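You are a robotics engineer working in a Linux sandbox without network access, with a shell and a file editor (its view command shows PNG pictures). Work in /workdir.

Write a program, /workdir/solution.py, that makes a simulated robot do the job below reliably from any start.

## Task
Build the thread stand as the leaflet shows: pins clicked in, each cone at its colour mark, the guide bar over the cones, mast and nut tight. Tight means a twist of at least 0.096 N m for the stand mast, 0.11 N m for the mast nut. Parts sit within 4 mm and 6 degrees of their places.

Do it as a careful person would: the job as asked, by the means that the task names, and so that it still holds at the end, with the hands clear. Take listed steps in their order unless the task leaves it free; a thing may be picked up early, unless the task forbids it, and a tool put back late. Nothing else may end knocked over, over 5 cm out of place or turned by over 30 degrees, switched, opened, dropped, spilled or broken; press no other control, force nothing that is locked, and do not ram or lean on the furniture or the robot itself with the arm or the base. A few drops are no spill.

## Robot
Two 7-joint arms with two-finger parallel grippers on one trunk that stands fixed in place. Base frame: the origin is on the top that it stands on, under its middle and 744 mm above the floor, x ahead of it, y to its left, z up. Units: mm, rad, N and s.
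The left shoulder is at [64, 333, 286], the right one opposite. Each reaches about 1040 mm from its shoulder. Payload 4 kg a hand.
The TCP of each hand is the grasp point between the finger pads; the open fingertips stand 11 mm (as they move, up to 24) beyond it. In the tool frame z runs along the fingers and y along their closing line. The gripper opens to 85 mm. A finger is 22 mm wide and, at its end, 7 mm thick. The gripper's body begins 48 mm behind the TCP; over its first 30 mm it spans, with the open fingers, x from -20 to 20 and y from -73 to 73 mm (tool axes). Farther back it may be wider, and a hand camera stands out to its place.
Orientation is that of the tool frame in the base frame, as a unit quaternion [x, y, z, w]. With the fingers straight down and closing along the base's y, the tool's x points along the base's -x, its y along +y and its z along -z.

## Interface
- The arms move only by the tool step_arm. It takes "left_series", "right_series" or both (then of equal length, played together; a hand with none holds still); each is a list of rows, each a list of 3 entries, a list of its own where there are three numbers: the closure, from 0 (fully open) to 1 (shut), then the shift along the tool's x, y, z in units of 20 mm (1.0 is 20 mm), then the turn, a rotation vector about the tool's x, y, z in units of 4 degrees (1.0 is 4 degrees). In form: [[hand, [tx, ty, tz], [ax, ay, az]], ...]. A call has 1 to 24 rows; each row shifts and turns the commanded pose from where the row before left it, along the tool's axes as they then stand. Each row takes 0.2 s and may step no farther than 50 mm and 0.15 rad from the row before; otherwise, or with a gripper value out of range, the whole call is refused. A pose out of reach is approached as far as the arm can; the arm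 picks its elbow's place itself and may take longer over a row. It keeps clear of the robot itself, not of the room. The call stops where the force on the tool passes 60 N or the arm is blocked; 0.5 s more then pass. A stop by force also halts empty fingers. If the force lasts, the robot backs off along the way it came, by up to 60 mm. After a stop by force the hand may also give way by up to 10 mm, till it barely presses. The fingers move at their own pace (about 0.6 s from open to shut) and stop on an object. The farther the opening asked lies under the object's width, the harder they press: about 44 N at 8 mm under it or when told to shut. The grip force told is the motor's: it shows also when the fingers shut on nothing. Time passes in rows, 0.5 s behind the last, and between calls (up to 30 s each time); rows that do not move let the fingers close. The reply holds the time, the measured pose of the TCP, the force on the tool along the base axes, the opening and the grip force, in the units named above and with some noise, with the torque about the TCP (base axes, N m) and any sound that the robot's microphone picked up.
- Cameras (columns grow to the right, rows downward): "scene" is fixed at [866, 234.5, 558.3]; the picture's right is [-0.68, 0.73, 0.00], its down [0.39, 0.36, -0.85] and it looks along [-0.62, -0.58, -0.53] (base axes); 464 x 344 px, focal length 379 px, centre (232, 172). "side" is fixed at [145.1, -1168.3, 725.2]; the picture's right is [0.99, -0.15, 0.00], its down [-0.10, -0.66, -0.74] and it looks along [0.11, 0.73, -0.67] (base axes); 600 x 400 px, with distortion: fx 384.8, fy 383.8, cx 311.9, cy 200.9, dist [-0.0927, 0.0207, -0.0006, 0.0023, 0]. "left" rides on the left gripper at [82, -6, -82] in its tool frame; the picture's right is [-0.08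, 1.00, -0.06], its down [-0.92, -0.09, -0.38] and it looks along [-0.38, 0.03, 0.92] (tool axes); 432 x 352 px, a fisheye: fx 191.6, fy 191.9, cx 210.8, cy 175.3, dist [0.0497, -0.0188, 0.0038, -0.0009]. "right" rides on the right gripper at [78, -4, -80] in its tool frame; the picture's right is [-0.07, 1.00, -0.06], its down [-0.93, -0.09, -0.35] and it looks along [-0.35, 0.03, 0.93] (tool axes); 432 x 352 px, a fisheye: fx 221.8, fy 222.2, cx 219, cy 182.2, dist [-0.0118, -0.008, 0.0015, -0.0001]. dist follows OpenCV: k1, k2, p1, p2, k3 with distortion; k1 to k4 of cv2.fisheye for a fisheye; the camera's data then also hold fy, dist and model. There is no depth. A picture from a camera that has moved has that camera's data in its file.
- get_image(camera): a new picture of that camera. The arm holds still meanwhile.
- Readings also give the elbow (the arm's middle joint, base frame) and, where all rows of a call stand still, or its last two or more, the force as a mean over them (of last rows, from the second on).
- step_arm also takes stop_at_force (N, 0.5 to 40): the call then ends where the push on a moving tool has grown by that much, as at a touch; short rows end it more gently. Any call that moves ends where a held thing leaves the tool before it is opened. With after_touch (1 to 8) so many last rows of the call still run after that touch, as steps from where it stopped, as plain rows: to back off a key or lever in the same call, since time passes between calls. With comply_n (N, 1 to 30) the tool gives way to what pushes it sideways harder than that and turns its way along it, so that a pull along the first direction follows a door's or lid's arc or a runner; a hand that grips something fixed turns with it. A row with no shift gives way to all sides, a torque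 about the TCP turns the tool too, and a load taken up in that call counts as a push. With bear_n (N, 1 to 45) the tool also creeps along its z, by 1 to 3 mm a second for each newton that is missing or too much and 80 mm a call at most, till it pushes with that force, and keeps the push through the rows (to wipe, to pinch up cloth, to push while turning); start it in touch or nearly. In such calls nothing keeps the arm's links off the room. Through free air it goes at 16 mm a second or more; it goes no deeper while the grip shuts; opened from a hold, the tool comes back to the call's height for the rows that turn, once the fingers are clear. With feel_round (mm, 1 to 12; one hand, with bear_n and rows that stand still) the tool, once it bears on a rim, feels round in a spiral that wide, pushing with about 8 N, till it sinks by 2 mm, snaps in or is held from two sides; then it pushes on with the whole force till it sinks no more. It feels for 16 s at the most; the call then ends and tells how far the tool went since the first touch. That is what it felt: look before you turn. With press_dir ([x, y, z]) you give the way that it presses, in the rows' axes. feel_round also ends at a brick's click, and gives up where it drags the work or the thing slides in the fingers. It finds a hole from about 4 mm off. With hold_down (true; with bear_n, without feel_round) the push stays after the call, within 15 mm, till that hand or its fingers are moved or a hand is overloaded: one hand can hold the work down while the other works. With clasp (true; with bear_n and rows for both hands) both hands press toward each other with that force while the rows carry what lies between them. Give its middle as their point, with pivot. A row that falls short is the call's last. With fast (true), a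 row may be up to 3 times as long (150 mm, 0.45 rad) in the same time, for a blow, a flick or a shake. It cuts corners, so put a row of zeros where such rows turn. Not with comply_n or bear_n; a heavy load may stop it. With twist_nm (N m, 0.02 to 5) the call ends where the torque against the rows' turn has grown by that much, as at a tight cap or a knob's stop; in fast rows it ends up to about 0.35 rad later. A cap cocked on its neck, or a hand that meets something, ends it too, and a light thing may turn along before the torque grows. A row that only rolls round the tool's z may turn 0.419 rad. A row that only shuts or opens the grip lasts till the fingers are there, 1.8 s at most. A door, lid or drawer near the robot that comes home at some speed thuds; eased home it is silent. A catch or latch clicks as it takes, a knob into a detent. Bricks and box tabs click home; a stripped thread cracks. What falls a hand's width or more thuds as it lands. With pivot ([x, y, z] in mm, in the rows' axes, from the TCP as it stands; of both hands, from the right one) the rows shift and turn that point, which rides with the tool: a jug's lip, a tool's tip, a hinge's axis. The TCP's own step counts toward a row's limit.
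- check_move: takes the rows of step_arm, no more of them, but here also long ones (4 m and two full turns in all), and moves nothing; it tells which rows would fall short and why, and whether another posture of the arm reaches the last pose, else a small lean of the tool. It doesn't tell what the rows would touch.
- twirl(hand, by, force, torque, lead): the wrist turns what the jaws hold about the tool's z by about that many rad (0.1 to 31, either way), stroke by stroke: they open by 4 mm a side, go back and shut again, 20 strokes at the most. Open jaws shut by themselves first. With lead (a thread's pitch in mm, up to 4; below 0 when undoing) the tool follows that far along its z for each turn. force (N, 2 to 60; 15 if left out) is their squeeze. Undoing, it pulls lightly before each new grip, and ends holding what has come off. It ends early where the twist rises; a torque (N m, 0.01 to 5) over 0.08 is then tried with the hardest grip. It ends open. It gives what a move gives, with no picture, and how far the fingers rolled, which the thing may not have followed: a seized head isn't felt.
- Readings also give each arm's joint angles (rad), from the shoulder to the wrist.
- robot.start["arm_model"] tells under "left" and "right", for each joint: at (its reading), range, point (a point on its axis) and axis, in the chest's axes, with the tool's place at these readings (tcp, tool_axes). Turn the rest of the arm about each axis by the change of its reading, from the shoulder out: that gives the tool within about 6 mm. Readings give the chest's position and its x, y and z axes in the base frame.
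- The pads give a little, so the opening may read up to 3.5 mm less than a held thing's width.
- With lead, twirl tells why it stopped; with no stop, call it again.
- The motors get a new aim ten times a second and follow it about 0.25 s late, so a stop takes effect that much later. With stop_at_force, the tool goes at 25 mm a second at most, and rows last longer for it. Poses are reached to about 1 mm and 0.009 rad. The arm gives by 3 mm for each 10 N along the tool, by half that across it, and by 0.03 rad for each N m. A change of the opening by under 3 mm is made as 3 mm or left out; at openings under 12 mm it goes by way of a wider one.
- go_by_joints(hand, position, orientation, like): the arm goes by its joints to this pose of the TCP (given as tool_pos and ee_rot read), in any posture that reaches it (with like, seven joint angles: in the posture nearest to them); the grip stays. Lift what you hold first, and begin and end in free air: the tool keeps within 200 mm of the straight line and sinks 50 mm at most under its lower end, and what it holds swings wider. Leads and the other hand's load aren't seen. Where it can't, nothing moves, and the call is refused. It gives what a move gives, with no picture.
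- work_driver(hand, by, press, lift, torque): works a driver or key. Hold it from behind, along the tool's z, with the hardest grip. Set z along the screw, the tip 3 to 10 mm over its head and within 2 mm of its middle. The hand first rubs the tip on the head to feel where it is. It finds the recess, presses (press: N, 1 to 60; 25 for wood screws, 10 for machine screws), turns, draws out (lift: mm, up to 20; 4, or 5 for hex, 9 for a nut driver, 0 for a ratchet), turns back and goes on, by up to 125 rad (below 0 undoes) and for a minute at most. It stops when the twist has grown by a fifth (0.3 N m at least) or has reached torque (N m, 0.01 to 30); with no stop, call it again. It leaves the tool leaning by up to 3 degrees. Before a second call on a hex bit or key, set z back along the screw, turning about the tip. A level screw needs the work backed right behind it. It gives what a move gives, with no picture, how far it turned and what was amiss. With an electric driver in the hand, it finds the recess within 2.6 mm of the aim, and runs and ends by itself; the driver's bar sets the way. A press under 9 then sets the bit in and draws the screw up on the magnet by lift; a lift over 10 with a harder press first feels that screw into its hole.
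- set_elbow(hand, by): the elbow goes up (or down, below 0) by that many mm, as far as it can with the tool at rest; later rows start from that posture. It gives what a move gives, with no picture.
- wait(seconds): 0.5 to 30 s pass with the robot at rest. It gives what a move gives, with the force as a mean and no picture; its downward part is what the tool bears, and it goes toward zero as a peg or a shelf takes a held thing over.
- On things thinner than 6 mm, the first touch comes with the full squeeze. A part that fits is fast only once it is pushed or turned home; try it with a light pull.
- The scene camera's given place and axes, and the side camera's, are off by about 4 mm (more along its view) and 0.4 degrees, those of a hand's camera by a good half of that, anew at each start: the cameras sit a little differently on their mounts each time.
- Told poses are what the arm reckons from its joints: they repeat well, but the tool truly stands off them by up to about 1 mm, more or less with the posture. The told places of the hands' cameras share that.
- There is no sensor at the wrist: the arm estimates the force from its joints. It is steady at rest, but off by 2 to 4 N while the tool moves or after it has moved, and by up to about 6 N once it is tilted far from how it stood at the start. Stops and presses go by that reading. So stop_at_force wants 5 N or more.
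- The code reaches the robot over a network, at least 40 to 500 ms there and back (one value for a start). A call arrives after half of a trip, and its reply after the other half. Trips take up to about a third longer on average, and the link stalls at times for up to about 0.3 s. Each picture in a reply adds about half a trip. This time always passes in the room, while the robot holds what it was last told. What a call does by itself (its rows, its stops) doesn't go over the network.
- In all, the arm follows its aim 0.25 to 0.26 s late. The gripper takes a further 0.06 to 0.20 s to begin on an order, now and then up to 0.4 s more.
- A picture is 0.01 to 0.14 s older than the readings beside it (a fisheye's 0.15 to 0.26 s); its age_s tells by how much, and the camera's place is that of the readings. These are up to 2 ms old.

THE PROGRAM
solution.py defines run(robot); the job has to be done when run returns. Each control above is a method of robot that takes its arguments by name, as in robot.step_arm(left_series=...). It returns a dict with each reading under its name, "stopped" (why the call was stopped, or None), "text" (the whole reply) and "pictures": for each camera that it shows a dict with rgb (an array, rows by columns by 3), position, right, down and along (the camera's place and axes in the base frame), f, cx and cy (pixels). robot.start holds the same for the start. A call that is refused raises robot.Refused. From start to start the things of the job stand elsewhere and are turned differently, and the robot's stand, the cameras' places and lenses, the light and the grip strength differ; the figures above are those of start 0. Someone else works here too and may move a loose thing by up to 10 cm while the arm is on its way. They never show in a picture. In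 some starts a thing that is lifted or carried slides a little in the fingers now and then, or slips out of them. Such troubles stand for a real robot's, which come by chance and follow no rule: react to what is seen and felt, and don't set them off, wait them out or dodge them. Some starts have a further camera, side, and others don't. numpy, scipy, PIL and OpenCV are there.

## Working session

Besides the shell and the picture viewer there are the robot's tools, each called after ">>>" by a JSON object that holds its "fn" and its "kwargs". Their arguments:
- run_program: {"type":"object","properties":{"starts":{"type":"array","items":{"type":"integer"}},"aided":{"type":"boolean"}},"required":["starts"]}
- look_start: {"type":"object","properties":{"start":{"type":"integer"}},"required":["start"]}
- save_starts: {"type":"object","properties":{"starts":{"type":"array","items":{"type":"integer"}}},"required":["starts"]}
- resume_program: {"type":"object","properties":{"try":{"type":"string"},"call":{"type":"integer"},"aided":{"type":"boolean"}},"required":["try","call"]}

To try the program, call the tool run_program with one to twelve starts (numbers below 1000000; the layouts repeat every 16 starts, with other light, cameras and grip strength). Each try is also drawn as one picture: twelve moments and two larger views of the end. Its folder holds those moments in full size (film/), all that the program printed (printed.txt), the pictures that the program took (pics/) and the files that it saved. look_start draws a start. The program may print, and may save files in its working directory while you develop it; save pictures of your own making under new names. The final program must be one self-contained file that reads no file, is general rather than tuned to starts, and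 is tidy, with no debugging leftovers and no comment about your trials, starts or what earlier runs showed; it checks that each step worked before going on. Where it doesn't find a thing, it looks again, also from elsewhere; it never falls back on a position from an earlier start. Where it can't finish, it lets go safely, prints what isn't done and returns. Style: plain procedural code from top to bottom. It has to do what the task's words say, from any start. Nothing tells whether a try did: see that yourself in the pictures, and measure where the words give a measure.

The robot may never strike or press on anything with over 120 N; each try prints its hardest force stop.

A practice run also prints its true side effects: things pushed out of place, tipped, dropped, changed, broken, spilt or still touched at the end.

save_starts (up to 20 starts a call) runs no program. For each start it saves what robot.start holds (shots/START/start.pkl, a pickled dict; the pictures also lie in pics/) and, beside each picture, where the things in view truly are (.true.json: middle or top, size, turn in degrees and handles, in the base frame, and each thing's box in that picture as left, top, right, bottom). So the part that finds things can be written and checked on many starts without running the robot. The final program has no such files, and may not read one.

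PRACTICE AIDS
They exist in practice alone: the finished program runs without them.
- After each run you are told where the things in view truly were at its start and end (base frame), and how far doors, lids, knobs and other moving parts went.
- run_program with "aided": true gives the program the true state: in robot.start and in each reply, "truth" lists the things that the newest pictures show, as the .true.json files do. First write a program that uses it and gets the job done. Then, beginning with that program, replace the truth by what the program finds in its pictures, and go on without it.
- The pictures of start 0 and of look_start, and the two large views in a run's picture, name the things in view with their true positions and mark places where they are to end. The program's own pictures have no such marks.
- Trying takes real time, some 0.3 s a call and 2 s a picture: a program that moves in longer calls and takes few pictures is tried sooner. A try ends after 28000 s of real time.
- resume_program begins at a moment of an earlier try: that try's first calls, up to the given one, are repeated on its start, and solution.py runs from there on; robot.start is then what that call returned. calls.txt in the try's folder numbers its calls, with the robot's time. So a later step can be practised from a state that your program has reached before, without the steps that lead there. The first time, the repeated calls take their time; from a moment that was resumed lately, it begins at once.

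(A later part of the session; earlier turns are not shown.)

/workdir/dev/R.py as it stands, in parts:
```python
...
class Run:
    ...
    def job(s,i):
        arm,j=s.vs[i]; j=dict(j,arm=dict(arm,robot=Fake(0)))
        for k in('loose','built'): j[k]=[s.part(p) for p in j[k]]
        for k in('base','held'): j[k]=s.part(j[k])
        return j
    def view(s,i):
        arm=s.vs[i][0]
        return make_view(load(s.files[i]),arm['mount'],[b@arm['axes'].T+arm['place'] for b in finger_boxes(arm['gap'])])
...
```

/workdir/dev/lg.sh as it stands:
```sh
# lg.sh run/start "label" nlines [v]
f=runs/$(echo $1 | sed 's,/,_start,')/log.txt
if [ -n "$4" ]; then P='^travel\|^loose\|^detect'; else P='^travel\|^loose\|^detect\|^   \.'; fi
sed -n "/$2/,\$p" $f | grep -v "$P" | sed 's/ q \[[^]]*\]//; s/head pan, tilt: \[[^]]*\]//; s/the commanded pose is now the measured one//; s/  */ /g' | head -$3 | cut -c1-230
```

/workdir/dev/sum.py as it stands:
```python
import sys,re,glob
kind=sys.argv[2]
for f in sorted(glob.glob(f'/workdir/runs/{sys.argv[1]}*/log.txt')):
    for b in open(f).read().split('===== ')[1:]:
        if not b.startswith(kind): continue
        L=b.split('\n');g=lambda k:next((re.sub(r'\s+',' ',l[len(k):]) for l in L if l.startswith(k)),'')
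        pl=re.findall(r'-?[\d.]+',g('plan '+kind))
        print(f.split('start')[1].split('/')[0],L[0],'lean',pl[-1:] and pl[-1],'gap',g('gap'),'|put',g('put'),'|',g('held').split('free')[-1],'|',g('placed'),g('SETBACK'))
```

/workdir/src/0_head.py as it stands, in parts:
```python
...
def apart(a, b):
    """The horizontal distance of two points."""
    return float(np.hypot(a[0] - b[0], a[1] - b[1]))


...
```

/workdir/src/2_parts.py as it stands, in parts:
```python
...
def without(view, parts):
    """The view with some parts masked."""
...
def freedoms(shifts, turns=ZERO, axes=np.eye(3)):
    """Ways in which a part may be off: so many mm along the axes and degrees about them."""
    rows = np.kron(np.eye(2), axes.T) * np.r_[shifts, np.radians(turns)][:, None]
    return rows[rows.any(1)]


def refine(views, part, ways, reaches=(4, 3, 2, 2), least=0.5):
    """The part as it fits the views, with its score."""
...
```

```bash
cd /workdir && sh dev/lg.sh 013/12 "===== pin -128" 48 v | cut -c1-220; python dev/sum.py 013 pin | cut -c1-200 | head -60; grep -h "^pressed" runs/01[23]*/log.txt | awk '{print}' | cut -c1-60 | sort | uniq -c | sort -k5 | head -0
```

```text
===== pin -128.0 0
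 wall 61878
plan pin -128.0 (3.3513724133420535, 330.00002542346635, -8)
 . 557.0 l [190.6, 377.4, 151.6] F [-2.4, -1.4, 0.2] g 26.0 0.2
 . 558.7 l [190.8, 377.2, 258.0] F [-0.2, -1.8, 1.8] g 26.0 0.0
 . 561.8 l [234.7, 238.5, 258.1] F [-0.1, -0.7, 1.5] g 26.0 0.0
 . 565.1 l [121.0, 81.6, 258.1] F [-0.2, -2.4, 2.5] g 26.0 0.0
 . 566.5 l [120.1, 81.4, 133.2] F [-0.9, -0.9, 1.5] g 26.0 0.0
 . 567.4 l [120.1, 81.4, 133.5] F [-1.2, -0.8, 1.1] g 26.0 0.0
 view 24
hover pin 0.49 [ 0.04 -0.15 0. ]
 . 568.8 l [120.4, 81.3, 125.4] F [-0.8, -1.9, 2.4] g 26.0 0.1
 . 571.1 l [121.0, 81.2, 83.1] F [-0.1, -0.5, 1.8] g 26.0 0.0
 . 572.4 l [121.0, 81.2, 83.2] F [-0.1, -0.7, 2.1] g 11.7 26.9
 . 573.6 l [121.2, 81.6, 114.1] F [1.0, -0.1, 0.0] g 11.7 27.0
gap 11.7 11.7
put 0.01 327.78 0 0
 . 574.9 l [121.5, 81.6, 164.9] F [-0.7, -0.6, 0.9] g 11.7 26.1
 . 577.3 l [227.4, 201.5, 164.2] F [-0.6, -2.9, 2.5] g 11.7 27.4
 . 578.4 l [227.5, 201.1, 126.1] F [-0.5, -1.4, 1.6] g 11.7 26.9
 . 579.2 l [227.5, 201.1, 125.8] F [-0.3, -1.5, 1.9] g 11.7 27.1
 view 25
stand 0.77 [-0.85 0.87 0. ] -0.06
held 0.55 [-0.24 0.23 -0. ] free 0.58 [-1.45 0.24 0.86] [ 0.07 -0.21 0. ]
 . 580.5 l [226.5, 202.2, 108.7] F [0.8, -2.6, 2.5] g 11.7 26.7
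 . 581.5 l [226.6, 202.0, 104.2] F [0.8, -2.3, 2.3] g 11.7 27.3
 . 582.3 l [225.5, 201.4, 99.1] F [-0.8, -1.5, 2.2] g 11.7 27.0
off [-0.92 -0.48 2.3 ]
 . 583.8 l [226.5, 201.7, 91.2] F [-1.6, -1.7, 3.3] g 11.7 26.7 stopped in row 1 (left hand): the force on the tool changed by as much as was asked; the commanded pose now lies on the row's line, as far along as the tool
depth 5.6 over home [ 0.08 -0.17 9.03]
 . 584.9 l [226.5, 201.7, 91.1] F [-1.5, -1.9, 2.4] g 26.0 0.0
 . 585.9 l [226.0, 202.1, 139.1] F [-0.9, -1.0, 0.8] g 26.0 0.1
press 0.0
 . 588.0 l [226.0, 202.1, 138.8] F [-0.9, -1.4, 0.8] g 0.0 25.2
 . 589.0 l [226.0, 202.1, 138.8] F [-0.9, -1.3, 0.8] g 0.0 24.7
 . 592.7 l [225.4, 203.1, 138.0] F [-1.1, -3.3, 1.7] g 0.0 24.9
 . 596.4 l [224.6, 202.7, 138.0] F [0.1, -1.8, 0.6] g 0.0 25.5
 . 600.1 l [224.8, 202.8, 138.1] F [0.4, -0.3, 0.3] g 0.0 25.4
 . 601.0 l [224.7, 202.8, 138.0] F [0.3, -0.3, 0.3] g 0.0 25.5
 . 605.3 l [224.8, 202.9, 103.3] F [-1.8, 0.1, 0.9] g 0.0 25.3
pressed [ 0.09 -0.17 -14.7 ] ['snap']
 . 606.4 l [224.7, 202.7, 153.7] F [-2.3, -1.3, 0.9] g 0.0 25.0
 . 607.6 l [224.6, 202.6, 153.8] F [-2.2, -1.4, 1.3] g 40.0 0.0
 . 608.5 l [224.6, 202.6, 153.8] F [-2.2, -1.3, 1.3] g 40.0 0.1
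 view 26
stand 0.77 [-0.16 0.28 0. ] -0.17
placed 0.03 [ 0.02 0.08 -0.31]
===== pin 128.0 0
0 pin -52.0 0 lean -24 gap  11.6 11.55 |put  0.02 318.95 0 0 |  0.33 [-0.35 -0.1 1.2 ] [ 0.12 -1.37 0. ] |  0.5 [ 0.28 0.13 -1.36] 
0 pin 52.0 0 lean -24 gap  11.2 11.55 |put  0.16 378.92 0 0 |  0.3 [-2.01 -0.17 2.32] [-0.09 0.81 0. ] |  0.44 [-0.36 0.68 0.34] 
0 pin -128.0 0 lean -8 gap  11.2 11.55 |put  0.0 303.95 0 0 |  0.28 [-1.75 -0.09 1.48] [ 0.25 0.21 -0. ] |  0.49 [-0.49 -0.37 -2.31] 
0 pin 128.0 0 lean -8 gap  11.2 11.55 |put  0.01 378.92 0 0 |  0.36 [-1.56 -0.25 1.49] [-0.02 0.43 0. ] |  0.49 [ 0.13 0.35 -2.46] 
10 pin -52.0 0 lean 8 gap  10.8 11.1 |put  3.86 406.33 0 0 |  0.24 [0.57 0.16 0.11] [-0.09 0.44 -0. ] |  0.47 [-0.05 0.7 -2.02] 
10 pin 52.0 0 lean -24 gap  10.8 11.1 |put  1.86 391.25 0 0 |  0.49 [-0.85 -0.06 1.67] [-0.22 1.64 0. ] |  0.58 [-0.11 0.51 -1.26] 
10 pin -128.0 0 lean 0 gap  11.2 11.1 |put  0.0 301.31 0 0 |  0.72 [-0.55 -0.26 0.31] [-0.05 0.03 -0. ] |  0.59 [ 0.06 -0.17 -2.29] 
10 pin 128.0 0 lean -16 gap  11.2 11.1 |put  0.01 346.32 0 0 |  0.47 [ 0.07 0. -0.5 ] [ 0.01 -0.87 0. ] |  0.61 [ 0.03 0.49 -0.31] 
11 pin -52.0 0 lean -8 gap  11.5 11.63 |put  3.36 309.83 0 0 |  0.6 [-0.31 -0.29 0.67] [0.03 0.02 0. ] |  0.53 [-0.08 -0.03 -0.96] 
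11 pin 52.0 0 lean -24 gap  11.1 11.63 |put  0.38 384.82 0 0 |  0.44 [-0.8 -0.3 1.26] [-0.06 0.58 -0. ] |  0.49 [ 0. 0.15 -0.95] 
11 pin -128.0 0 lean 0 gap  11.5 11.63 |put  0.0 309.87 0 0 |  0.7 [-1.28 0.15 0.38] [-0.08 -0.44 -0. ] |  0.53 [ 0.12 0.2 -1.88] 
11 pin 128.0 0 lean -8 gap  11.1 11.63 |put  0.01 384.84 0 0 |  0.47 [-0.9 -0.29 1.16] [ 0.25 0.04 -0. ] |  0.48 [-0.06 -0.13 -1.01] 
12 pin -52.0 0 lean -16 gap  11.7 11.7 |put  2.22 327.77 0 0 |  0.65 [-1.29 -0.03 0.08] [ 0.02 -0.65 0. ] |  0.49 [-0.09 0.71 2.8 ] 
12 pin 52.0 0 lean -24 gap  11.2 11.7 |put  0.25 402.68 0 0 |  0.49 [-1.35 -0.29 1.18] [-0.04 -0.07 -0. ] |  0.49 [-0.38 0.03 -1.07] 
12 pin -128.0 0 lean -8 gap  11.7 11.7 |put  0.01 327.78 0 0 |  0.58 [-1.45 0.24 0.86] [ 0.07 -0.21 0. ] |  0.03 [ 0.02 0.08 -0.31] 
12 pin 128.0 0 lean -16 gap  11.7 11.7 |put  0.01 402.55 0 0 |  0.4 [-1.27 -0.01 0.97] [ 0.14 -0.21 -0. ] |  0.44 [ 0.1 -0.04 -2.88] 
13 pin -52.0 0 lean -24 gap  11.2 11.38 |put  0.01 311.21 0 0 |  0.53 [-0.7 -0.04 0.8 ] [ 0.07 -0.18 0. ] |  0.44 [ 0.2 -0.15 -2.07] 
13 pin 52.0 0 lean -24 gap  10.8 11.38 |put  0.53 386.2 0 0 |  0.58 [-1.09 -0.51 0.95] [-0.24 -0.07 0. ] |  0.5 [-0.32 0.34 -1.37] 
13 pin -128.0 0 lean -8 gap  11.2 11.38 |put  0.01 296.32 0 0 |  0.59 [-0.69 -0.25 0.95] [-0.27 -0.19 0. ] |  0.52 [ 0.21 0.02 -2.55] 
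13 pin 128.0 0 lean -16 gap  11.2 11.38 |put  0.0 386.28 0 0 |  0.37 [-0.28 -0.17 -0.18] [ 0.17 -0.83 -0. ] |  0.51 [ 0.03 -0.15 -1.99] 
14 pin -52.0 0 lean -8 gap  11.5 12.04 |put  2.21 303.58 0 0 |  0.57 [-2.17 -0.05 0.66] [ 0.1 -0.66 0. ] |  0.54 [ 0.45 0.43 -0.04] 
14 pin 52.0 0 lean -16 gap  11.5 12.04 |put  2.07 393.56 0 0 |  0.65 [-1. -0.62 0.44] [ 0.25 -0.74 0. ] |  0.51 [-0.37 0.43 -0.88] 
14 pin -128.0 0 lean 0 gap  11.9 12.04 |put  0.0 303.66 0 0 |  0.6 [-1.33 0.05 0.46] [ 0.19 -0.43 -0. ] |  0.5 [ 0.59 0.07 -3.67] 
14 pin 128.0 0 lean -8 gap  11.9 12.04 |put  0.01 378.58 0 0 |  0.45 [-2.06 -0.45 0.74] [ 0.01 -0.27 -0. ] |  0.44 [-0.19 -0.22 0.75] 
15 pin -52.0 0 lean -24 gap  11.2 11.4 |put  0.0 312.38 0 0 |  0.58 [-1.36 0.56 0.31] [ 0.19 -1.29 0. ] |  0.42 [-0.21 -0.15 -1.75] 
15 pin 52.0 0 lean -24 gap  11.2 11.4 |put  0.58 387.39 0 0 |  0.5 [-1.05 -0.11 1.42] [ 0.15 -0.14 -0. ] |  0.62 [-0.18 0.16 -1.22] 
15 pin -128.0 0 lean -8 gap  11.2 11.4 |put  0.0 297.47 0 0 |  0.51 [-1.07 0.2 1.56] [0.43 0.42 0. ] |  0.6 [ 0.26 -0.07 -2.55] 
15 pin 128.0 0 lean -24 gap  11.2 11.4 |put  0.0 387.55 0 0 |  0.4 [-1.14 0.24 2.83] [ 0.13 0.87 -0. ] |  0.48 [-0.22 0.18 -2. ] 
2 pin -52.0 0 lean -24 gap  11.3 11.56 |put  0.01 324.67 0 0 |  0.45 [-0.19 -0.31 0.49] [ 0.08 -0.01 -0. ] |  0.38 [-0.44 -0.43 0.34] 
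2 pin 52.0 0 lean -24 gap  11.7 11.56 |put  0.27 384.66 0 0 |  0.38 [-0.51 0. 0.4 ] [-0.06 -0.43 -0. ] |  0.45 [ 0.15 -0.02 -2.09] 
2 pin -128.0 0 lean -8 gap  11.7 11.56 |put  0.02 309.68 0 0 |  0.42 [-0.29 -0.3 0.41] [-0.01 0.25 0. ] |  0.5 [ 0.35 0.04 -2.65] 
2 pin 128.0 0 lean -16 gap  11.7 11.56 |put  0.01 384.71 0 0 |  |   the pin slipped from the fingers
2 pin 128.0 1 lean [] gap  |put  |  |   no pin is in sight
2 pin 128.0 2 lean [] gap  |put  |  |   no pin is in sight
4 pin -52.0 0 lean -24 gap  10.8 11.26 |put  0.05 323.39 0 0 |  0.45 [-1.77 -0.03 1.83] [-0.26 -0.21 -0. ] |  0.47 [-0.08 0.03 -1.88] 
4 pin 52.0 0 lean -24 gap  10.8 11.26 |put  0.4 398.39 0 0 |  0.36 [-1.41 -0.35 1.15] [-0.25 -0.21 -0. ] |  0.58 [-0.51 0.35 -1.09] 
4 pin -128.0 0 lean -8 gap  10.8 11.26 |put  0.01 323.46 0 0 |  0.51 [-1.57 -0.09 0.8 ] [ 0.05 -0.63 0. ] |  0.52 [-0.03 0.18 -1.95] 
4 pin 128.0 0 lean -16 gap  11.2 11.26 |put  0.0 398.44 0 0 |  0.46 [-1.94 -0.21 1.31] [-0.34 -0.58 -0. ] |  0.43 [-0.6 -0. 2.15] 
5 pin -52.0 0 lean -16 gap  11.5 11.79 |put  2.02 305.32 0 0 |  0.47 [-0.47 -0.48 0.65] [ 0.23 -0.15 0. ] |  0.48 [ 0.41 0.04 -1.84] 
5 pin 52.0 0 lean -16 gap  11.5 11.79 |put  2.37 395.26 0 0 |  0.59 [-0.47 -0.26 1.07] [ 0.21 0.1 -0. ] |  0.45 [ 0.01 0.36 -2.13] 
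5 pin -128.0 0 lean -8 gap  11.5 11.79 |put  0.0 305.29 0 0 |  0.47 [-0.8 -0.57 0.55] [ 0.37 -0.03 0. ] |  0.46 [0.27 0.32 0.29] 
5 pin 128.0 0 lean -8 gap  11.5 11.79 |put  0.01 380.11 0 0 |  0.49 [-1.3 -0.2 0.94] [ 0.13 -0.38 -0. ] |  0.52 [-0.07 0.8 -1.14] 
6 pin -52.0 0 lean -24 gap  11.3 11.27 |put  0.1 340.55 0 0 |  0.42 [-1. -0.07 1.11] [ 0.25 0.34 -0. ] |  0.44 [ 0.51 0.22 -2.19] 
6 pin 52.0 0 lean -24 gap  10.8 11.27 |put  0.24 400.53 0 0 |  0.62 [-0.26 -0.06 1.01] [-0.3 0.14 -0. ] |  0.35 [-0.32 0.61 -1.58] 
6 pin -128.0 0 lean -8 gap  11.3 11.27 |put  0.01 325.57 0 0 |  0.54 [-0.96 0.26 0.35] [ 0.04 -0.39 0. ] |  0.53 [-0.39 -0.19 -0.71] 
6 pin 128.0 0 lean -8 gap  11.3 11.27 |put  0.0 400.54 0 0 |  0.6 [-0.44 -0.39 0.45] [-0.1 -0.18 -0. ] |  0.47 [-0. 0.09 -0.32] 
8 pin -52.0 0 lean -8 gap  11.6 11.79 |put  2.83 327.36 0 0 |  0.56 [-1.61 -0.51 1.12] [-0.07 -0.48 0. ] |  0.52 [-0.2 -0.18 -2.32] 
8 pin 52.0 0 lean -16 gap  11.6 11.79 |put  2.78 402.38 0 0 |  0.44 [-0.68 -0.3 1.57] [-0.27 -0.23 0. ] |  0.57 [-0.4 0.32 -2.87] 
8 pin -128.0 0 lean 0 gap  11.2 11.79 |put  0.02 327.45 0 0 |  0.57 [-1.3 -0.36 0.52] [ 0.46 -0.44 0. ] |  0.54 [ 0.07 -0.37 -2.68] 
8 pin 128.0 0 lean -16 gap  11.6 11.79 |put  0.01 402.44 0 0 |  0.51 [-1.12 -0.19 0.96] [-0.17 -0.42 -0. ] |  0.47 [-0.57 0.04 1.61] 
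```

```bash
cd /workdir && for f in runs/01[23]*/log.txt; do echo -n "$(echo $f | cut -d/ -f2): "; awk '/^===== /{k=$2} /^depth/{if(k=="pin") printf "d%s ", $2} /^pressed/{gsub(/[\[\]]/," "); printf "p%s | ", $4}' $f; echo; done; grep -h -B3 -A1 "left the tool" runs/013*/log.txt | sed 's/ q \[[^]]*\]//; s/head pan, tilt: \[[^]]*\]//' | grep "left the" | cut -c1-260
```

```text
012_start1: d5.87 p-1.9 | d6.76 p-1.44 | d7.83 p-2.35 | d6.95 p-2.14 | 
012_start15: 
012_start3: d7.34 p-0.45 | d7.16 p-0.92 | d7.21 p-1.52 | d6.35 p-1.62 | 
012_start4: d6.87 p-1.18 | d6.13 p-0.99 | d6.27 p-1.72 | d6.01 p-0.88 | 
012_start7: d5.5 p-1.12 | d7.59 p-1.95 | d5.84 p-1.77 | d6.63 p-1.43 | 
012_start9: d6.84 p-1.74 | d5.01 p2.11 | d4.65 p1.81 | d6.41 p-1.99 | 
013_start0: d7.28 p-0.75 | d7.24 p-0.99 | d6.9 p-1.41 | d7.14 p-1.15 | 
013_start10: d7.03 p-1.78 | d6.37 p-1.7 | d6.56 p-1.53 | d5.71 p-2. | 
013_start11: d7.53 p-1.45 | d5.8 p-0.74 | d7.47 p-1.35 | d7.14 p-1.13 | 
013_start12: d6.94 p-0.87 | d6.43 p-1.19 | d5.6 p-14.7 | d6.54 p-1.16 | 
013_start13: d6.07 p-1.67 | d5.45 p-1.07 | d6.16 p-1.61 | d7.05 p-1.07 | 
013_start14: d7.83 p-1.73 | d7.29 p-0.62 | d6.18 p-0.97 | d6.23 p-0.94 | 
013_start15: d5.51 p-1.67 | d5.56 p-1.99 | d6.12 p-2.52 | d6.07 p-1.58 | 
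013_start2: d7.54 p-0.99 | d7.94 p-0.66 | d5.04 p-0.85 | 
013_start4: d6.18 p-1.31 | d6.76 p-1.4 | d6.19 p-1.63 | d6.23 p-1.5 | 
013_start5: d8.14 p-1.35 | d7.94 p-1.6 | d8.18 p-2.18 | d6.36 p-1.76 | 
013_start6: d6.3 p-1.38 | d7.59 p-0.46 | d7.67 p-0.79 | d7.64 p-0.64 | 
013_start8: d8.38 p-2.04 | d5.48 p-1.54 | d5.94 p-2.36 | d7.71 p-1.82 | 
   . 967.4 r [353.7, -383.7, 186.0] F [-0.9, 0.0, -0.2] g 31.2 0.1 heard: thud stopped (right hand): the held thing left the tool; the commanded pose is now the measured one
   . 585.9 r [306.6, -680.0, 277.3] F [1.8, 0.8, -1.1] g 44.0 0.0 stopped (right hand): the held thing left the tool; the commanded pose is now the measured one
   . 872.5 r [350.9, -178.1, 154.0] F [0.9, 0.2, -2.1] g 29.9 0.0 stopped (right hand): the held thing left the tool; the commanded pose is now the measured one
   . 703.9 r [230.7, -269.8, 89.2] F [0.3, -0.4, 1.0] g 48.7 34.4 stopped in row 1 (right hand): the held thing left the tool; the commanded pose is now the measured one
   . 1093.8 l [106.8, 659.0, 56.9] F [-1.4, 0.3, 1.1] g 17.2 0.0 stopped in row 2 (left hand): the held thing left the tool; the commanded pose is now the measured one
   . 1573.8 l [197.1, 323.9, 285.6] F [-1.9, 0.4, 2.4] g 20.5 0.1 stopped in row 2 (left hand): the held thing left the tool; the commanded pose is now the measured one
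   . 560.5 r [301.3, -665.4, 24.8] F [2.7, 1.2, 1.1] g 44.8 0.1 stopped in row 1 (right hand): the held thing left the tool; the commanded pose is now the measured one
   . 619.4 r [288.8, -665.9, 52.4] F [1.7, -0.5, -0.5] g 44.8 0.1 stopped in row 2 (right hand): the held thing left the tool; the commanded pose is now the measured one
   . 809.3 r [199.2, -465.1, 89.6] F [-0.4, -0.2, 1.4] g 47.9 0.0 stops so far: 1, the hardest at 60 N stopped in row 2 (right hand): the held thing left the tool; the commanded pose is now the measured one
   . 1154.0 r [277.9, -61.3, 285.5] F [-0.5, -0.4, -1.7] g 33.2 0.0 heard: thud stops so far: 1, the hardest at 60 N stopped in row 6 (right hand): the held thing left the tool; the commanded pose is now the measured one
   . 1420.7 r [170.6, -27.4, 56.7] F [-0.5, 0.4, -1.2] g 18.5 0.1 stops so far: 1, the hardest at 60 N stopped in row 3 (right hand): the held thing left the tool; the commanded pose is now the measured one
   . 1845.2 r [208.3, -412.5, 291.2] F [0.0, -0.5, -0.5] g 22.4 0.0 stops so far: 1, the hardest at 60 N stopped in row 2 (right hand): the held thing left the tool; the commanded pose is now the measured one
   . 662.9 r [316.2, -435.1, 142.9] F [-0.3, -0.6, 0.3] g 0.0 33.9 stopped (right hand): the held thing left the tool; the commanded pose is now the measured one
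   . 677.0 l [275.4, 30.2, 31.3] F [-1.1, 1.2, -2.2] g 43.2 0.2 stopped in row 1 (left hand): the held thing left the tool; the commanded pose is now the measured one
   . 736.1 l [290.0, -52.8, 34.2] F [-1.4, 0.6, -2.2] g 44.0 0.1 stopped in row 1 (left hand): the held thing left the tool; the commanded pose is now the measured one
   . 823.6 l [289.5, -48.4, 57.1] F [-1.2, 0.1, -1.6] g 44.0 0.4 stopped in row 2 (left hand): the held thing left the tool; the commanded pose is now the measured one
   . 882.3 l [288.0, -31.0, 51.4] F [-1.4, 0.5, -3.5] g 43.2 0.2 stopped in row 2 (left hand): the held thing left the tool; the commanded pose is now the measured one
   . 1710.4 l [197.8, 308.0, 281.7] F [-2.2, 0.5, -1.2] g 18.8 0.1 stopped in row 2 (left hand): the held thing left the tool; the commanded pose is now the measured one
   . 520.6 l [311.3, -3.0, 49.7] F [0.3, 4.1, 1.5] g 43.2 0.0 stopped in row 2 (left hand): the held thing left the tool; the commanded pose is now the measured one
   . 682.6 l [201.3, 459.4, 80.0] F [0.5, 2.7, 1.9] g 43.2 0.1 stopped in row 2 (left hand): the held thing left the tool; the commanded pose is now the measured one
   . 585.3 l [405.3, 75.8, 82.3] F [1.3, -0.5, -1.3] g 47.6 0.2  stopped in row 1 (left hand): the held thing left the tool; the commanded pose is now the measured one
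```

```bash
cd /workdir && sh dev/lg.sh 012/9 "===== pin 52" 90 v | grep -A12 "^depth" | cut -c1-200 | head -34; python dev/R.py 3 1.3 013/12:25,26,29,32,35,38
```

```text
depth 5.01 over home [ 0.86 -0.35 8.97]
 . 389.4 r [307.9, -571.0, 85.4] F [-0.4, 0.5, 0.9] g 10.8 37.8
 view 25
 . 390.8 r [307.9, -571.0, 85.3] F [-0.3, 0.7, 0.8] g 25.6 0.1
 . 391.9 r [307.1, -570.6, 132.2] F [0.3, 1.2, -1.4] g 25.6 0.0
press 4.0
 . 393.5 r [307.1, -570.7, 131.7] F [0.3, 1.2, -1.5] g 0.0 30.7
 . 394.4 r [306.5, -571.1, 131.9] F [0.2, 1.9, -1.1] g 0.0 31.1
 . 395.8 r [307.0, -570.6, 130.4] F [-0.2, 1.7, 0.9] g 0.0 30.3
 . 396.7 r [307.0, -570.8, 130.7] F [0.0, 1.9, 1.2] g 0.0 30.8
 . 400.9 r [311.2, -574.2, 112.9] F [-1.5, 3.8, 36.2] g 0.0 27.8
pressed [ 4.32 -3.35 2.11] ['snap']
 . 402.2 r [306.8, -571.3, 146.9] F [0.2, 1.5, -0.5] g 0.0 30.9
--
depth 4.65 over home [ 0.56 -0.59 9.32]
 . 432.3 r [292.5, -739.3, 85.6] F [-0.7, 2.5, 8.2] g 11.2 37.8
 view 29
 . 434.3 r [292.5, -739.3, 85.6] F [-0.3, 1.4, 1.7] g 25.6 0.0
 . 435.4 r [292.2, -738.7, 132.5] F [1.6, 0.5, -0.6] g 25.6 0.1
press 0.0
 . 437.3 r [292.0, -738.8, 132.1] F [1.6, 0.6, -0.6] g 0.0 31.0
 . 438.2 r [292.0, -738.8, 132.1] F [1.6, 0.6, -0.6] g 0.0 30.4
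 . 439.5 r [292.0, -738.5, 130.5] F [-0.9, 0.7, 0.2] g 0.0 30.7
 . 440.5 r [291.9, -738.8, 130.5] F [-0.8, 0.6, 0.2] g 0.0 30.3
 . 444.7 r [294.8, -743.0, 112.7] F [-1.3, 2.7, 28.4] g 0.0 28.0
pressed [ 3.1 -4.33 1.81] ['snap']
 . 445.8 r [292.0, -738.9, 146.5] F [-1.4, 1.7, 0.0] g 0.0 30.6
```

View /workdir/dev/a.png

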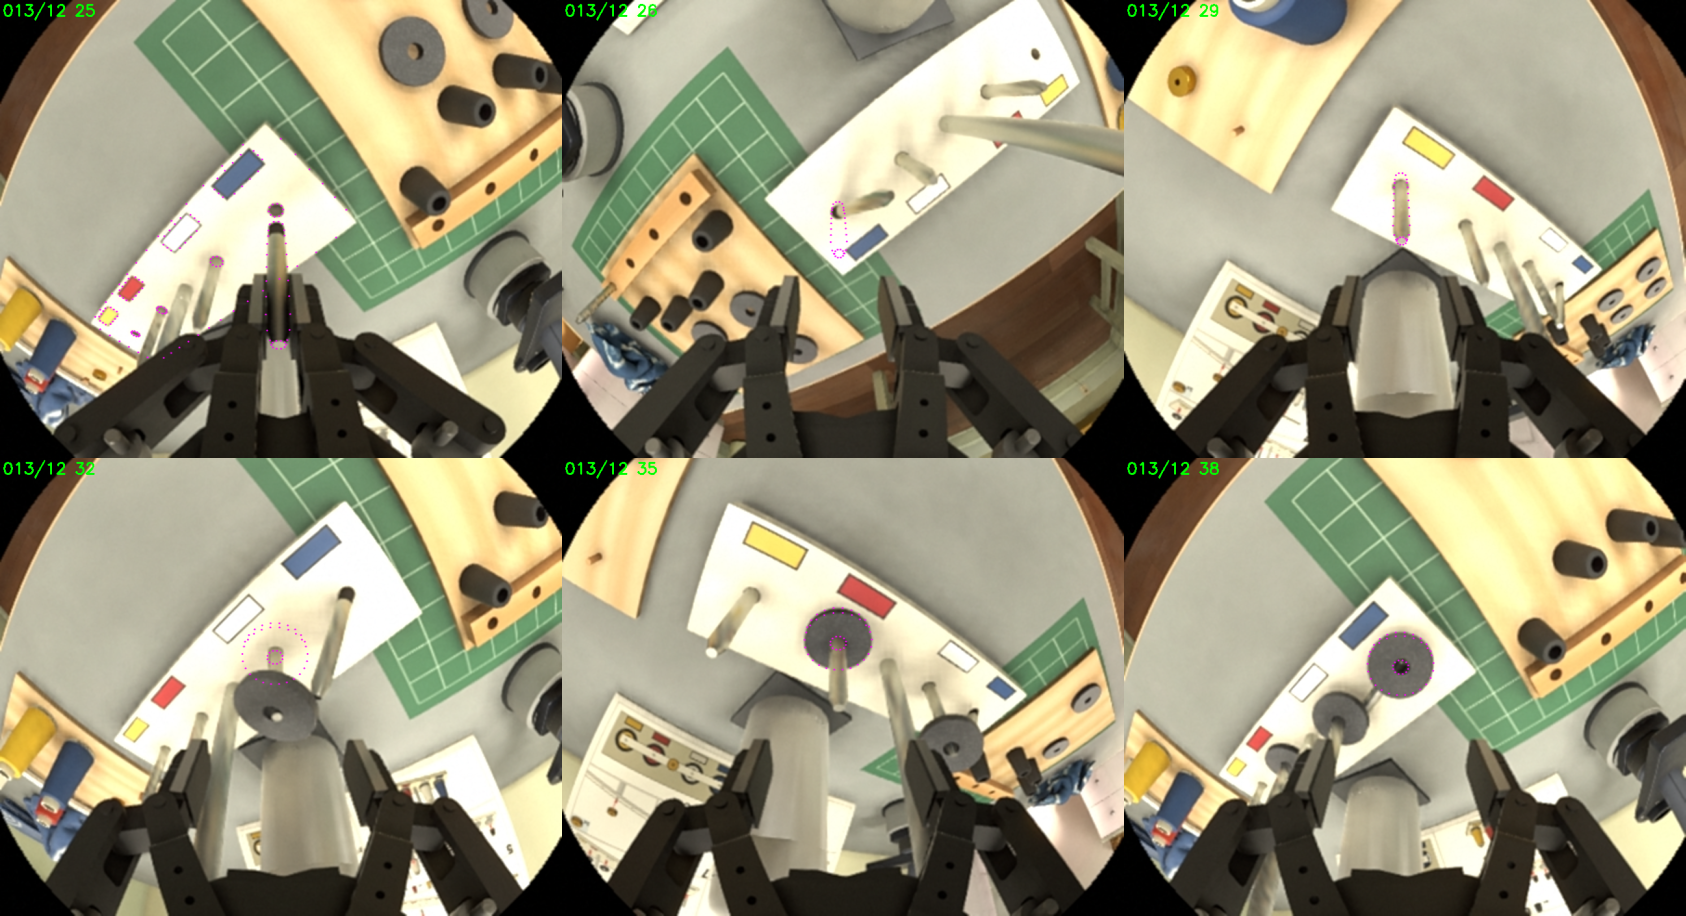

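```bash
cd /workdir && for f in runs/01[23]*/log.txt runs/009*/log.txt; do echo "$(echo $f | cut -d/ -f2): snaps $(grep -c 'heard: snap' $f)  $(grep -B1 '^pressed' $f | grep '^   \.' | sed 's/.* F \(\[[^]]*\]\).*heard: \([a-z]*\).*/\1 \2/; s/.* F \(\[[^]]*\]\).*/\1 NONE/' | tr '\n' ' ')"; done; grep -h 'heard: snap' runs/009*/log.txt runs/012_start9/log.txt | cut -c1-250;  grep -h -o 'heard: [a-z, ]*' runs/*/log.txt | sort | uniq -c; grep -h "^placed" runs/012_start9/log.txt | head -6
```

```text
012_start1: snaps 4  [0.3, 3.5, 35.4] snap [0.8, 0.8, 3.8] snap [0.0, 2.7, 31.9] snap [-0.3, -0.1, 37.1] snap 
012_start15: snaps 0  
012_start3: snaps 4  [-0.2, 1.5, 3.0] snap [-0.4, 1.8, 1.9] snap [-0.7, 2.3, 37.1] snap [-2.4, 1.1, 38.0] snap 
012_start4: snaps 4  [-0.2, 0.7, 3.7] snap [-2.3, 1.2, 4.4] snap [-1.8, 1.3, 33.6] snap [-1.2, 0.0, 3.3] snap 
012_start7: snaps 4  [-1.4, -0.6, 4.5] snap [-0.2, 1.1, 40.4] snap [-1.9, 1.7, 34.3] snap [-2.2, 0.6, 40.0] snap 
012_start9: snaps 2  [0.0, 1.9, 22.7] snap [-1.5, 3.8, 36.2] NONE [-1.3, 2.7, 28.4] NONE [-0.7, 2.5, 34.7] snap 
013_start0: snaps 4  [0.6, 0.2, 5.1] snap [1.4, 0.5, 4.1] snap [-2.3, 2.3, 38.1] snap [1.1, 1.1, 3.6] snap 
013_start10: snaps 4  [-4.6, 0.5, 34.2] snap [0.3, 1.1, 1.7] snap [-3.6, 1.6, 32.6] snap [-0.1, -1.3, 1.8] snap 
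013_start11: snaps 4  [-3.4, 0.1, 39.1] snap [-2.2, -0.3, 3.5] snap [-3.7, 0.8, 35.2] snap [-1.0, 0.9, 3.6] snap 
013_start12: snaps 3  [-1.2, -2.5, 4.5] snap [-1.4, 0.2, 6.7] snap [-1.8, 0.1, 0.9] NONE [-1.9, -0.5, 4.4] snap 
013_start13: snaps 4  [0.0, 0.7, 2.2] snap [0.2, 1.7, 1.0] snap [1.0, 1.1, 0.9] snap [1.5, 0.1, 6.0] snap 
013_start14: snaps 4  [0.0, 0.1, 37.8] snap [1.2, -1.4, 4.5] snap [0.1, -0.2, 1.2] snap [0.4, -0.3, 4.1] snap 
013_start15: snaps 4  [1.9, 1.2, 4.7] snap [2.6, 0.2, 4.0] snap [2.7, 2.0, 33.4] snap [1.1, -0.4, 4.4] snap 
013_start2: snaps 3  [0.1, 1.3, 2.8] snap [-1.6, 0.3, 5.3] snap [-1.1, 0.2, 2.8] snap 
013_start4: snaps 4  [-0.2, -0.7, 2.4] snap [-0.8, 0.6, 2.1] snap [-1.0, -1.4, 1.8] snap [-0.8, -0.1, 1.8] snap 
013_start5: snaps 4  [-0.3, 1.0, 3.0] snap [-2.7, -0.7, 39.0] snap [-1.0, -0.3, 4.6] snap [-0.6, -0.5, 3.3] snap 
013_start6: snaps 4  [-1.5, 1.3, 2.9] snap [-1.1, 0.4, 5.8] snap [-3.5, 3.1, 38.3] snap [1.2, 4.2, 2.2] snap 
013_start8: snaps 4  [-1.0, -0.1, 37.8] snap [0.8, -1.4, 3.2] snap [-1.3, 1.1, 34.1] snap [1.7, -0.9, 3.4] snap 
009_start1: snaps 4  [0.9, 3.7, 34.8] snap [1.8, 0.6, 3.7] snap [-3.1, 4.9, 38.4] snap [-3.4, 0.8, 38.0] snap 
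009_start4: snaps 4  [-0.8, -0.1, 1.5] snap [-1.4, 1.4, 1.4] snap [-2.7, 0.8, 33.5] snap [-2.0, -0.5, 2.5] snap 
009_start9: snaps 2  [-0.4, 2.7, 23.5] snap [-1.0, 3.0, 6.4] NONE [-1.4, 0.1, 28.3] NONE [-2.6, 2.8, 35.3] snap 
   . 338.2 r [222.0, -453.5, 118.0] F [0.9, 3.7, 34.8] g 0.0 19.8 q [-0.7  0.2  0.   2.5 -0.   0.6 -0.1] head pan, tilt: [-0.826, 1.051] heard: snap
   . 384.3 r [232.5, -347.3, 117.5] F [1.8, 0.6, 3.7] g 0.0 18.9 q [0.1 0.2 0.  2.5 0.1 0.7 0.3] head pan, tilt: [-0.826, 1.051] heard: snap stopped in row 18 (right hand): the force on the tool changed by as much as was asked; the commanded pose now
   . 427.7 r [215.6, -527.3, 118.0] F [-3.1, 4.9, 38.4] g 0.0 18.8 q [-0.9  0.2 -0.   2.4  0.   0.5  0.1] head pan, tilt: [-0.826, 1.051] heard: snap
   . 470.9 r [238.6, -273.4, 117.3] F [-3.4, 0.8, 38.0] g 0.0 18.9 q [ 0.3  0.2 -0.   2.5 -0.   0.6 -0. ] head pan, tilt: [-0.826, 1.051] heard: snap
   . 340.9 l [212.3, 256.8, 116.1] F [-0.8, -0.1, 1.5] g 0.0 25.0 q [0.5 0.2 0.  2.5 0.  0.7 0. ] heard: snap stopped in row 18 (left hand): the force on the tool changed by as much as was asked; the commanded pose now lies on the row's line, as far 
   . 381.7 l [194.9, 361.6, 116.5] F [-1.4, 1.4, 1.4] g 0.0 24.7 q [-0.4  0.2  0.   2.5 -0.2  0.7 -0.2] heard: snap stopped in row 18 (left hand): the force on the tool changed by as much as was asked; the commanded pose now lies on the row's line, a
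   . 423.4 l [218.2, 188.2, 116.4] F [-2.7, 0.8, 33.5] g 0.0 25.0 q [ 0.7  0.1  0.   2.5  0.   0.5 -0.2] heard: snap
   . 465.1 l [184.5, 431.8, 116.6] F [-2.0, -0.5, 2.5] g 0.0 24.6 q [-0.7  0.2 -0.   2.5 -0.   0.7 -0.1] heard: snap stopped in row 18 (left hand): the force on the tool changed by as much as was asked; the commanded pose now lies on the row's line, 
   . 359.9 r [300.1, -672.3, 109.5] F [-0.4, 2.7, 23.5] g 0.0 27.3 q [-1.   0.5 -0.   1.9 -0.1  0.7  1.8] heard: snap
   . 491.6 r [317.5, -503.8, 109.4] F [-2.6, 2.8, 35.3] g 0.0 28.2 q [-0.6  0.3 -0.   2.2  0.   0.6  0.6] heard: snap
   . 353.3 r [299.8, -673.1, 109.1] F [0.0, 1.9, 22.7] g 0.0 27.8 q [-1.   0.5 -0.   1.9 -0.1  0.7  1.9] heard: snap
   . 489.1 r [318.2, -504.7, 108.9] F [-0.7, 2.5, 34.7] g 0.0 28.0 q [-0.6  0.3  0.   2.2 -0.   0.6  0.6] heard: snap
     28 heard: snap
     44 heard: snap stopped in row 
      2 heard: snap stops so far
      1 heard: thud
      1 heard: thud stopped 
      1 heard: thud stops so far
placed 0.56 [ 0.24  0.09 -0.91]
placed 0.49 [ 0.22 -0.04 -1.6 ]
placed 0.58 [0.11 0.19 0.01]
placed 0.57 [-0.28 -0.09 -0.89]
placed 0.5 [ 0.02 -0.17 -1.61]
placed 0.49 [-0.24  0.35 -1.86]
```

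```bash
cd /workdir/dev && cat > t9.py <<'E'
from R import *
for name in ('012_start3','013_start14'):
    r=Run(name); out=[]
    for i in range(15,len(r.vs)):
        if r.vs[i][1] is None: continue
        j=r.job(i); v=r.view(i); row=[]
        for p in j['loose']:
            if apart(p['origin'],j['arm']['place'])<170:
                w=without(v,[o for o in j['loose']+j['built'] if o is not p and np.linalg.norm(o['origin']-v['position'])<np.linalg.norm(p['origin']-v['position'])])
                a=refine([w],p,freedoms([1,1,0]),(3,2),1.0)['score']; b=refine([w],p,freedoms([1,1,0]),(3,2),0.01)['score']
                if b and a/b>0.4: row.append('%s %.2f'%(p['kind'][:2],b))
        if row: print(name[4:],i,*row)
        if i>62: break
E
python t9.py; grep -n "view\|SETBACK" ../runs/013_start2/log.txt | tail -22 | tr '\n' ' '
```

```text
start3 15 co 0.80 co 0.78 ba 0.81 ma 0.49 nu 0.80
start3 19 pa 0.73 ho 0.67 ho 0.72 ho 0.69 pi 0.21 pi 0.43
start3 23 pa 0.69 pa 0.75 ho 0.61 ho 0.70 ho 0.72 pi 0.57 pi 0.31
start3 27 pa 0.70 pa 0.69 ho 0.76 ho 0.77 ho 0.67 pi 0.34 pi 0.29
start3 28 ho 0.70
start3 29 ho 0.66
start3 30 ho 0.74
start3 31 pa 0.70 ho 0.75 ho 0.73 pi 0.38
start3 32 co 0.62
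start3 33 co 0.56
start3 34 co 0.70
start3 35 pa 0.69 pa 0.63 pa 0.72 pa 0.49 ho 0.67
start3 39 pa 0.71 pa 0.71 pa 0.69 ho 0.22 ho 0.68
start3 43 pa 0.69 pa 0.61
start3 44 ho 0.67
start3 45 ho 0.26
start3 46 ho 0.32
start3 47 pa 0.69
start3 48 co 0.66
start3 49 co 0.64
start3 50 co 0.66
start3 51 ho -0.09 ho 0.08 ho 0.06 ho 0.15
start3 52 ho -0.05 ho 0.58 ho 0.62 ho 0.71
start3 53 ho -0.08 ho 0.76 ho 0.54
start3 54 ho 0.66 ho 0.65
start3 55 co 0.76 co 0.81 co 0.83 co 0.59 nu 0.69
start3 56 co 0.78 co 0.74 co 0.52 ba 0.83 nu 0.71
start3 57 co 0.74 co 0.72 co 0.66 co 0.59 ba 0.83 nu 0.66
start3 58 ho 0.72 ho 0.62 ho 0.65 ho 0.65
start3 62 ho 0.67 ho 0.55
start14 15 co 0.85 co 0.65 ma 0.60 nu 0.74
start14 18 pa 0.64 pa 0.68 ho 0.80 ho 0.78 ho 0.77 ho 0.65 pi 0.60 pi 0.21
start14 21 pa 0.68 pa 0.67 ho 0.81 ho 0.78 ho 0.74 pi 0.43 pi 0.34
start14 24 pa 0.62 ho 0.76 ho 0.71 ho 0.78 pi 0.57
start14 25 ho 0.75 ho 0.80
start14 26 pa 0.55 ho 0.77 ho 0.82
start14 27 pa 0.65 ho 0.75 ho 0.79 pi 0.66
start14 28 co 0.71
start14 29 co 0.76
start14 30 pa 0.76 pa 0.72 pa 0.71 ho 0.74 ho 0.73 ho 0.78
start14 33 pa 0.72 pa 0.74 pa 0.67 ho 0.75
start14 36 pa 0.72 pa 0.67
start14 37 ho 0.76 ho 0.81
start14 38 ho 0.76 ho 0.80
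start14 39 pa 0.74 ho 0.68
start14 40 co 0.76
start14 41 co 0.75
start14 42 ho 0.75 ho 0.59 ho 0.76
start14 45 ho -0.01 ho 0.60
start14 46 ho -0.02 ho 0.72 ho 0.61
start14 47 ho 0.80 ho 0.74
start14 48 ho 0.76 ho 0.79
start14 49 co 0.86 co 0.85 co 0.78 co 0.58
start14 50 co 0.86 co 0.82 co 0.66 nu 0.69
start14 51 co 0.76 co 0.83 co 0.76 co 0.62 ba 0.85 nu 0.71
start14 52 ho 0.76
start14 55 ho 0.73
start14 56 ho 0.84
start14 57 ho 0.81
start14 58 ho 0.67
start14 59 co 0.75
start14 60 co 0.75
start14 61 co 0.71 co 0.76 co 0.77 co 0.61 ba 0.77 nu 0.72
421:  view 28 423:SETBACK the pin slipped from the fingers 431:  view 29 437:  view 30 443:  view 31 458:  view 32 464:  view 33 470:  view 34 481:SETBACK no pin is in sight 490:  view 35 496:  view 36 502:  view 37 517:  view 38 523:  view 39 529:  view 40 540:SETBACK no pin is in sight 549:  view 41 555:  view 42 561:  view 43 576:  view 44 582:  view 45 588:  view 46 
```

```bash
cd /workdir && python dev/R.py 3 1.3 012/3:47,51,52,58 013/2:29,31; grep -n "view\|SETBACK\|=====" runs/013_start10/log.txt | tail -62 | cut -d: -f2 | tr '\n' ' ' | sed 's/  view//g'
```

```text
===== holder -128.0 0  48  49  50 ===== holder 128.0 0  51  52  53 ===== cone -52.0 0  54  55  56 ===== cone 52.0 0  57  58  59 ===== cone -128.0 0  60  61 SETBACK the cone slipped from the fingers  62  63  64  65  66  67 ===== cone -128.0 1  68  69  70 ===== cone 128.0 0  71  72  73 ===== bar 0.0 0  74  75  76 ===== nut 0.0 0 SETBACK no grip suits the nut  77  78  79  80  81  82 ===== nut 0.0 1 SETBACK no grip suits the nut  83  84  85  86  87  88 ===== nut 0.0 2 SETBACK no grip suits the nut  89  90  91  92  93  94 
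```

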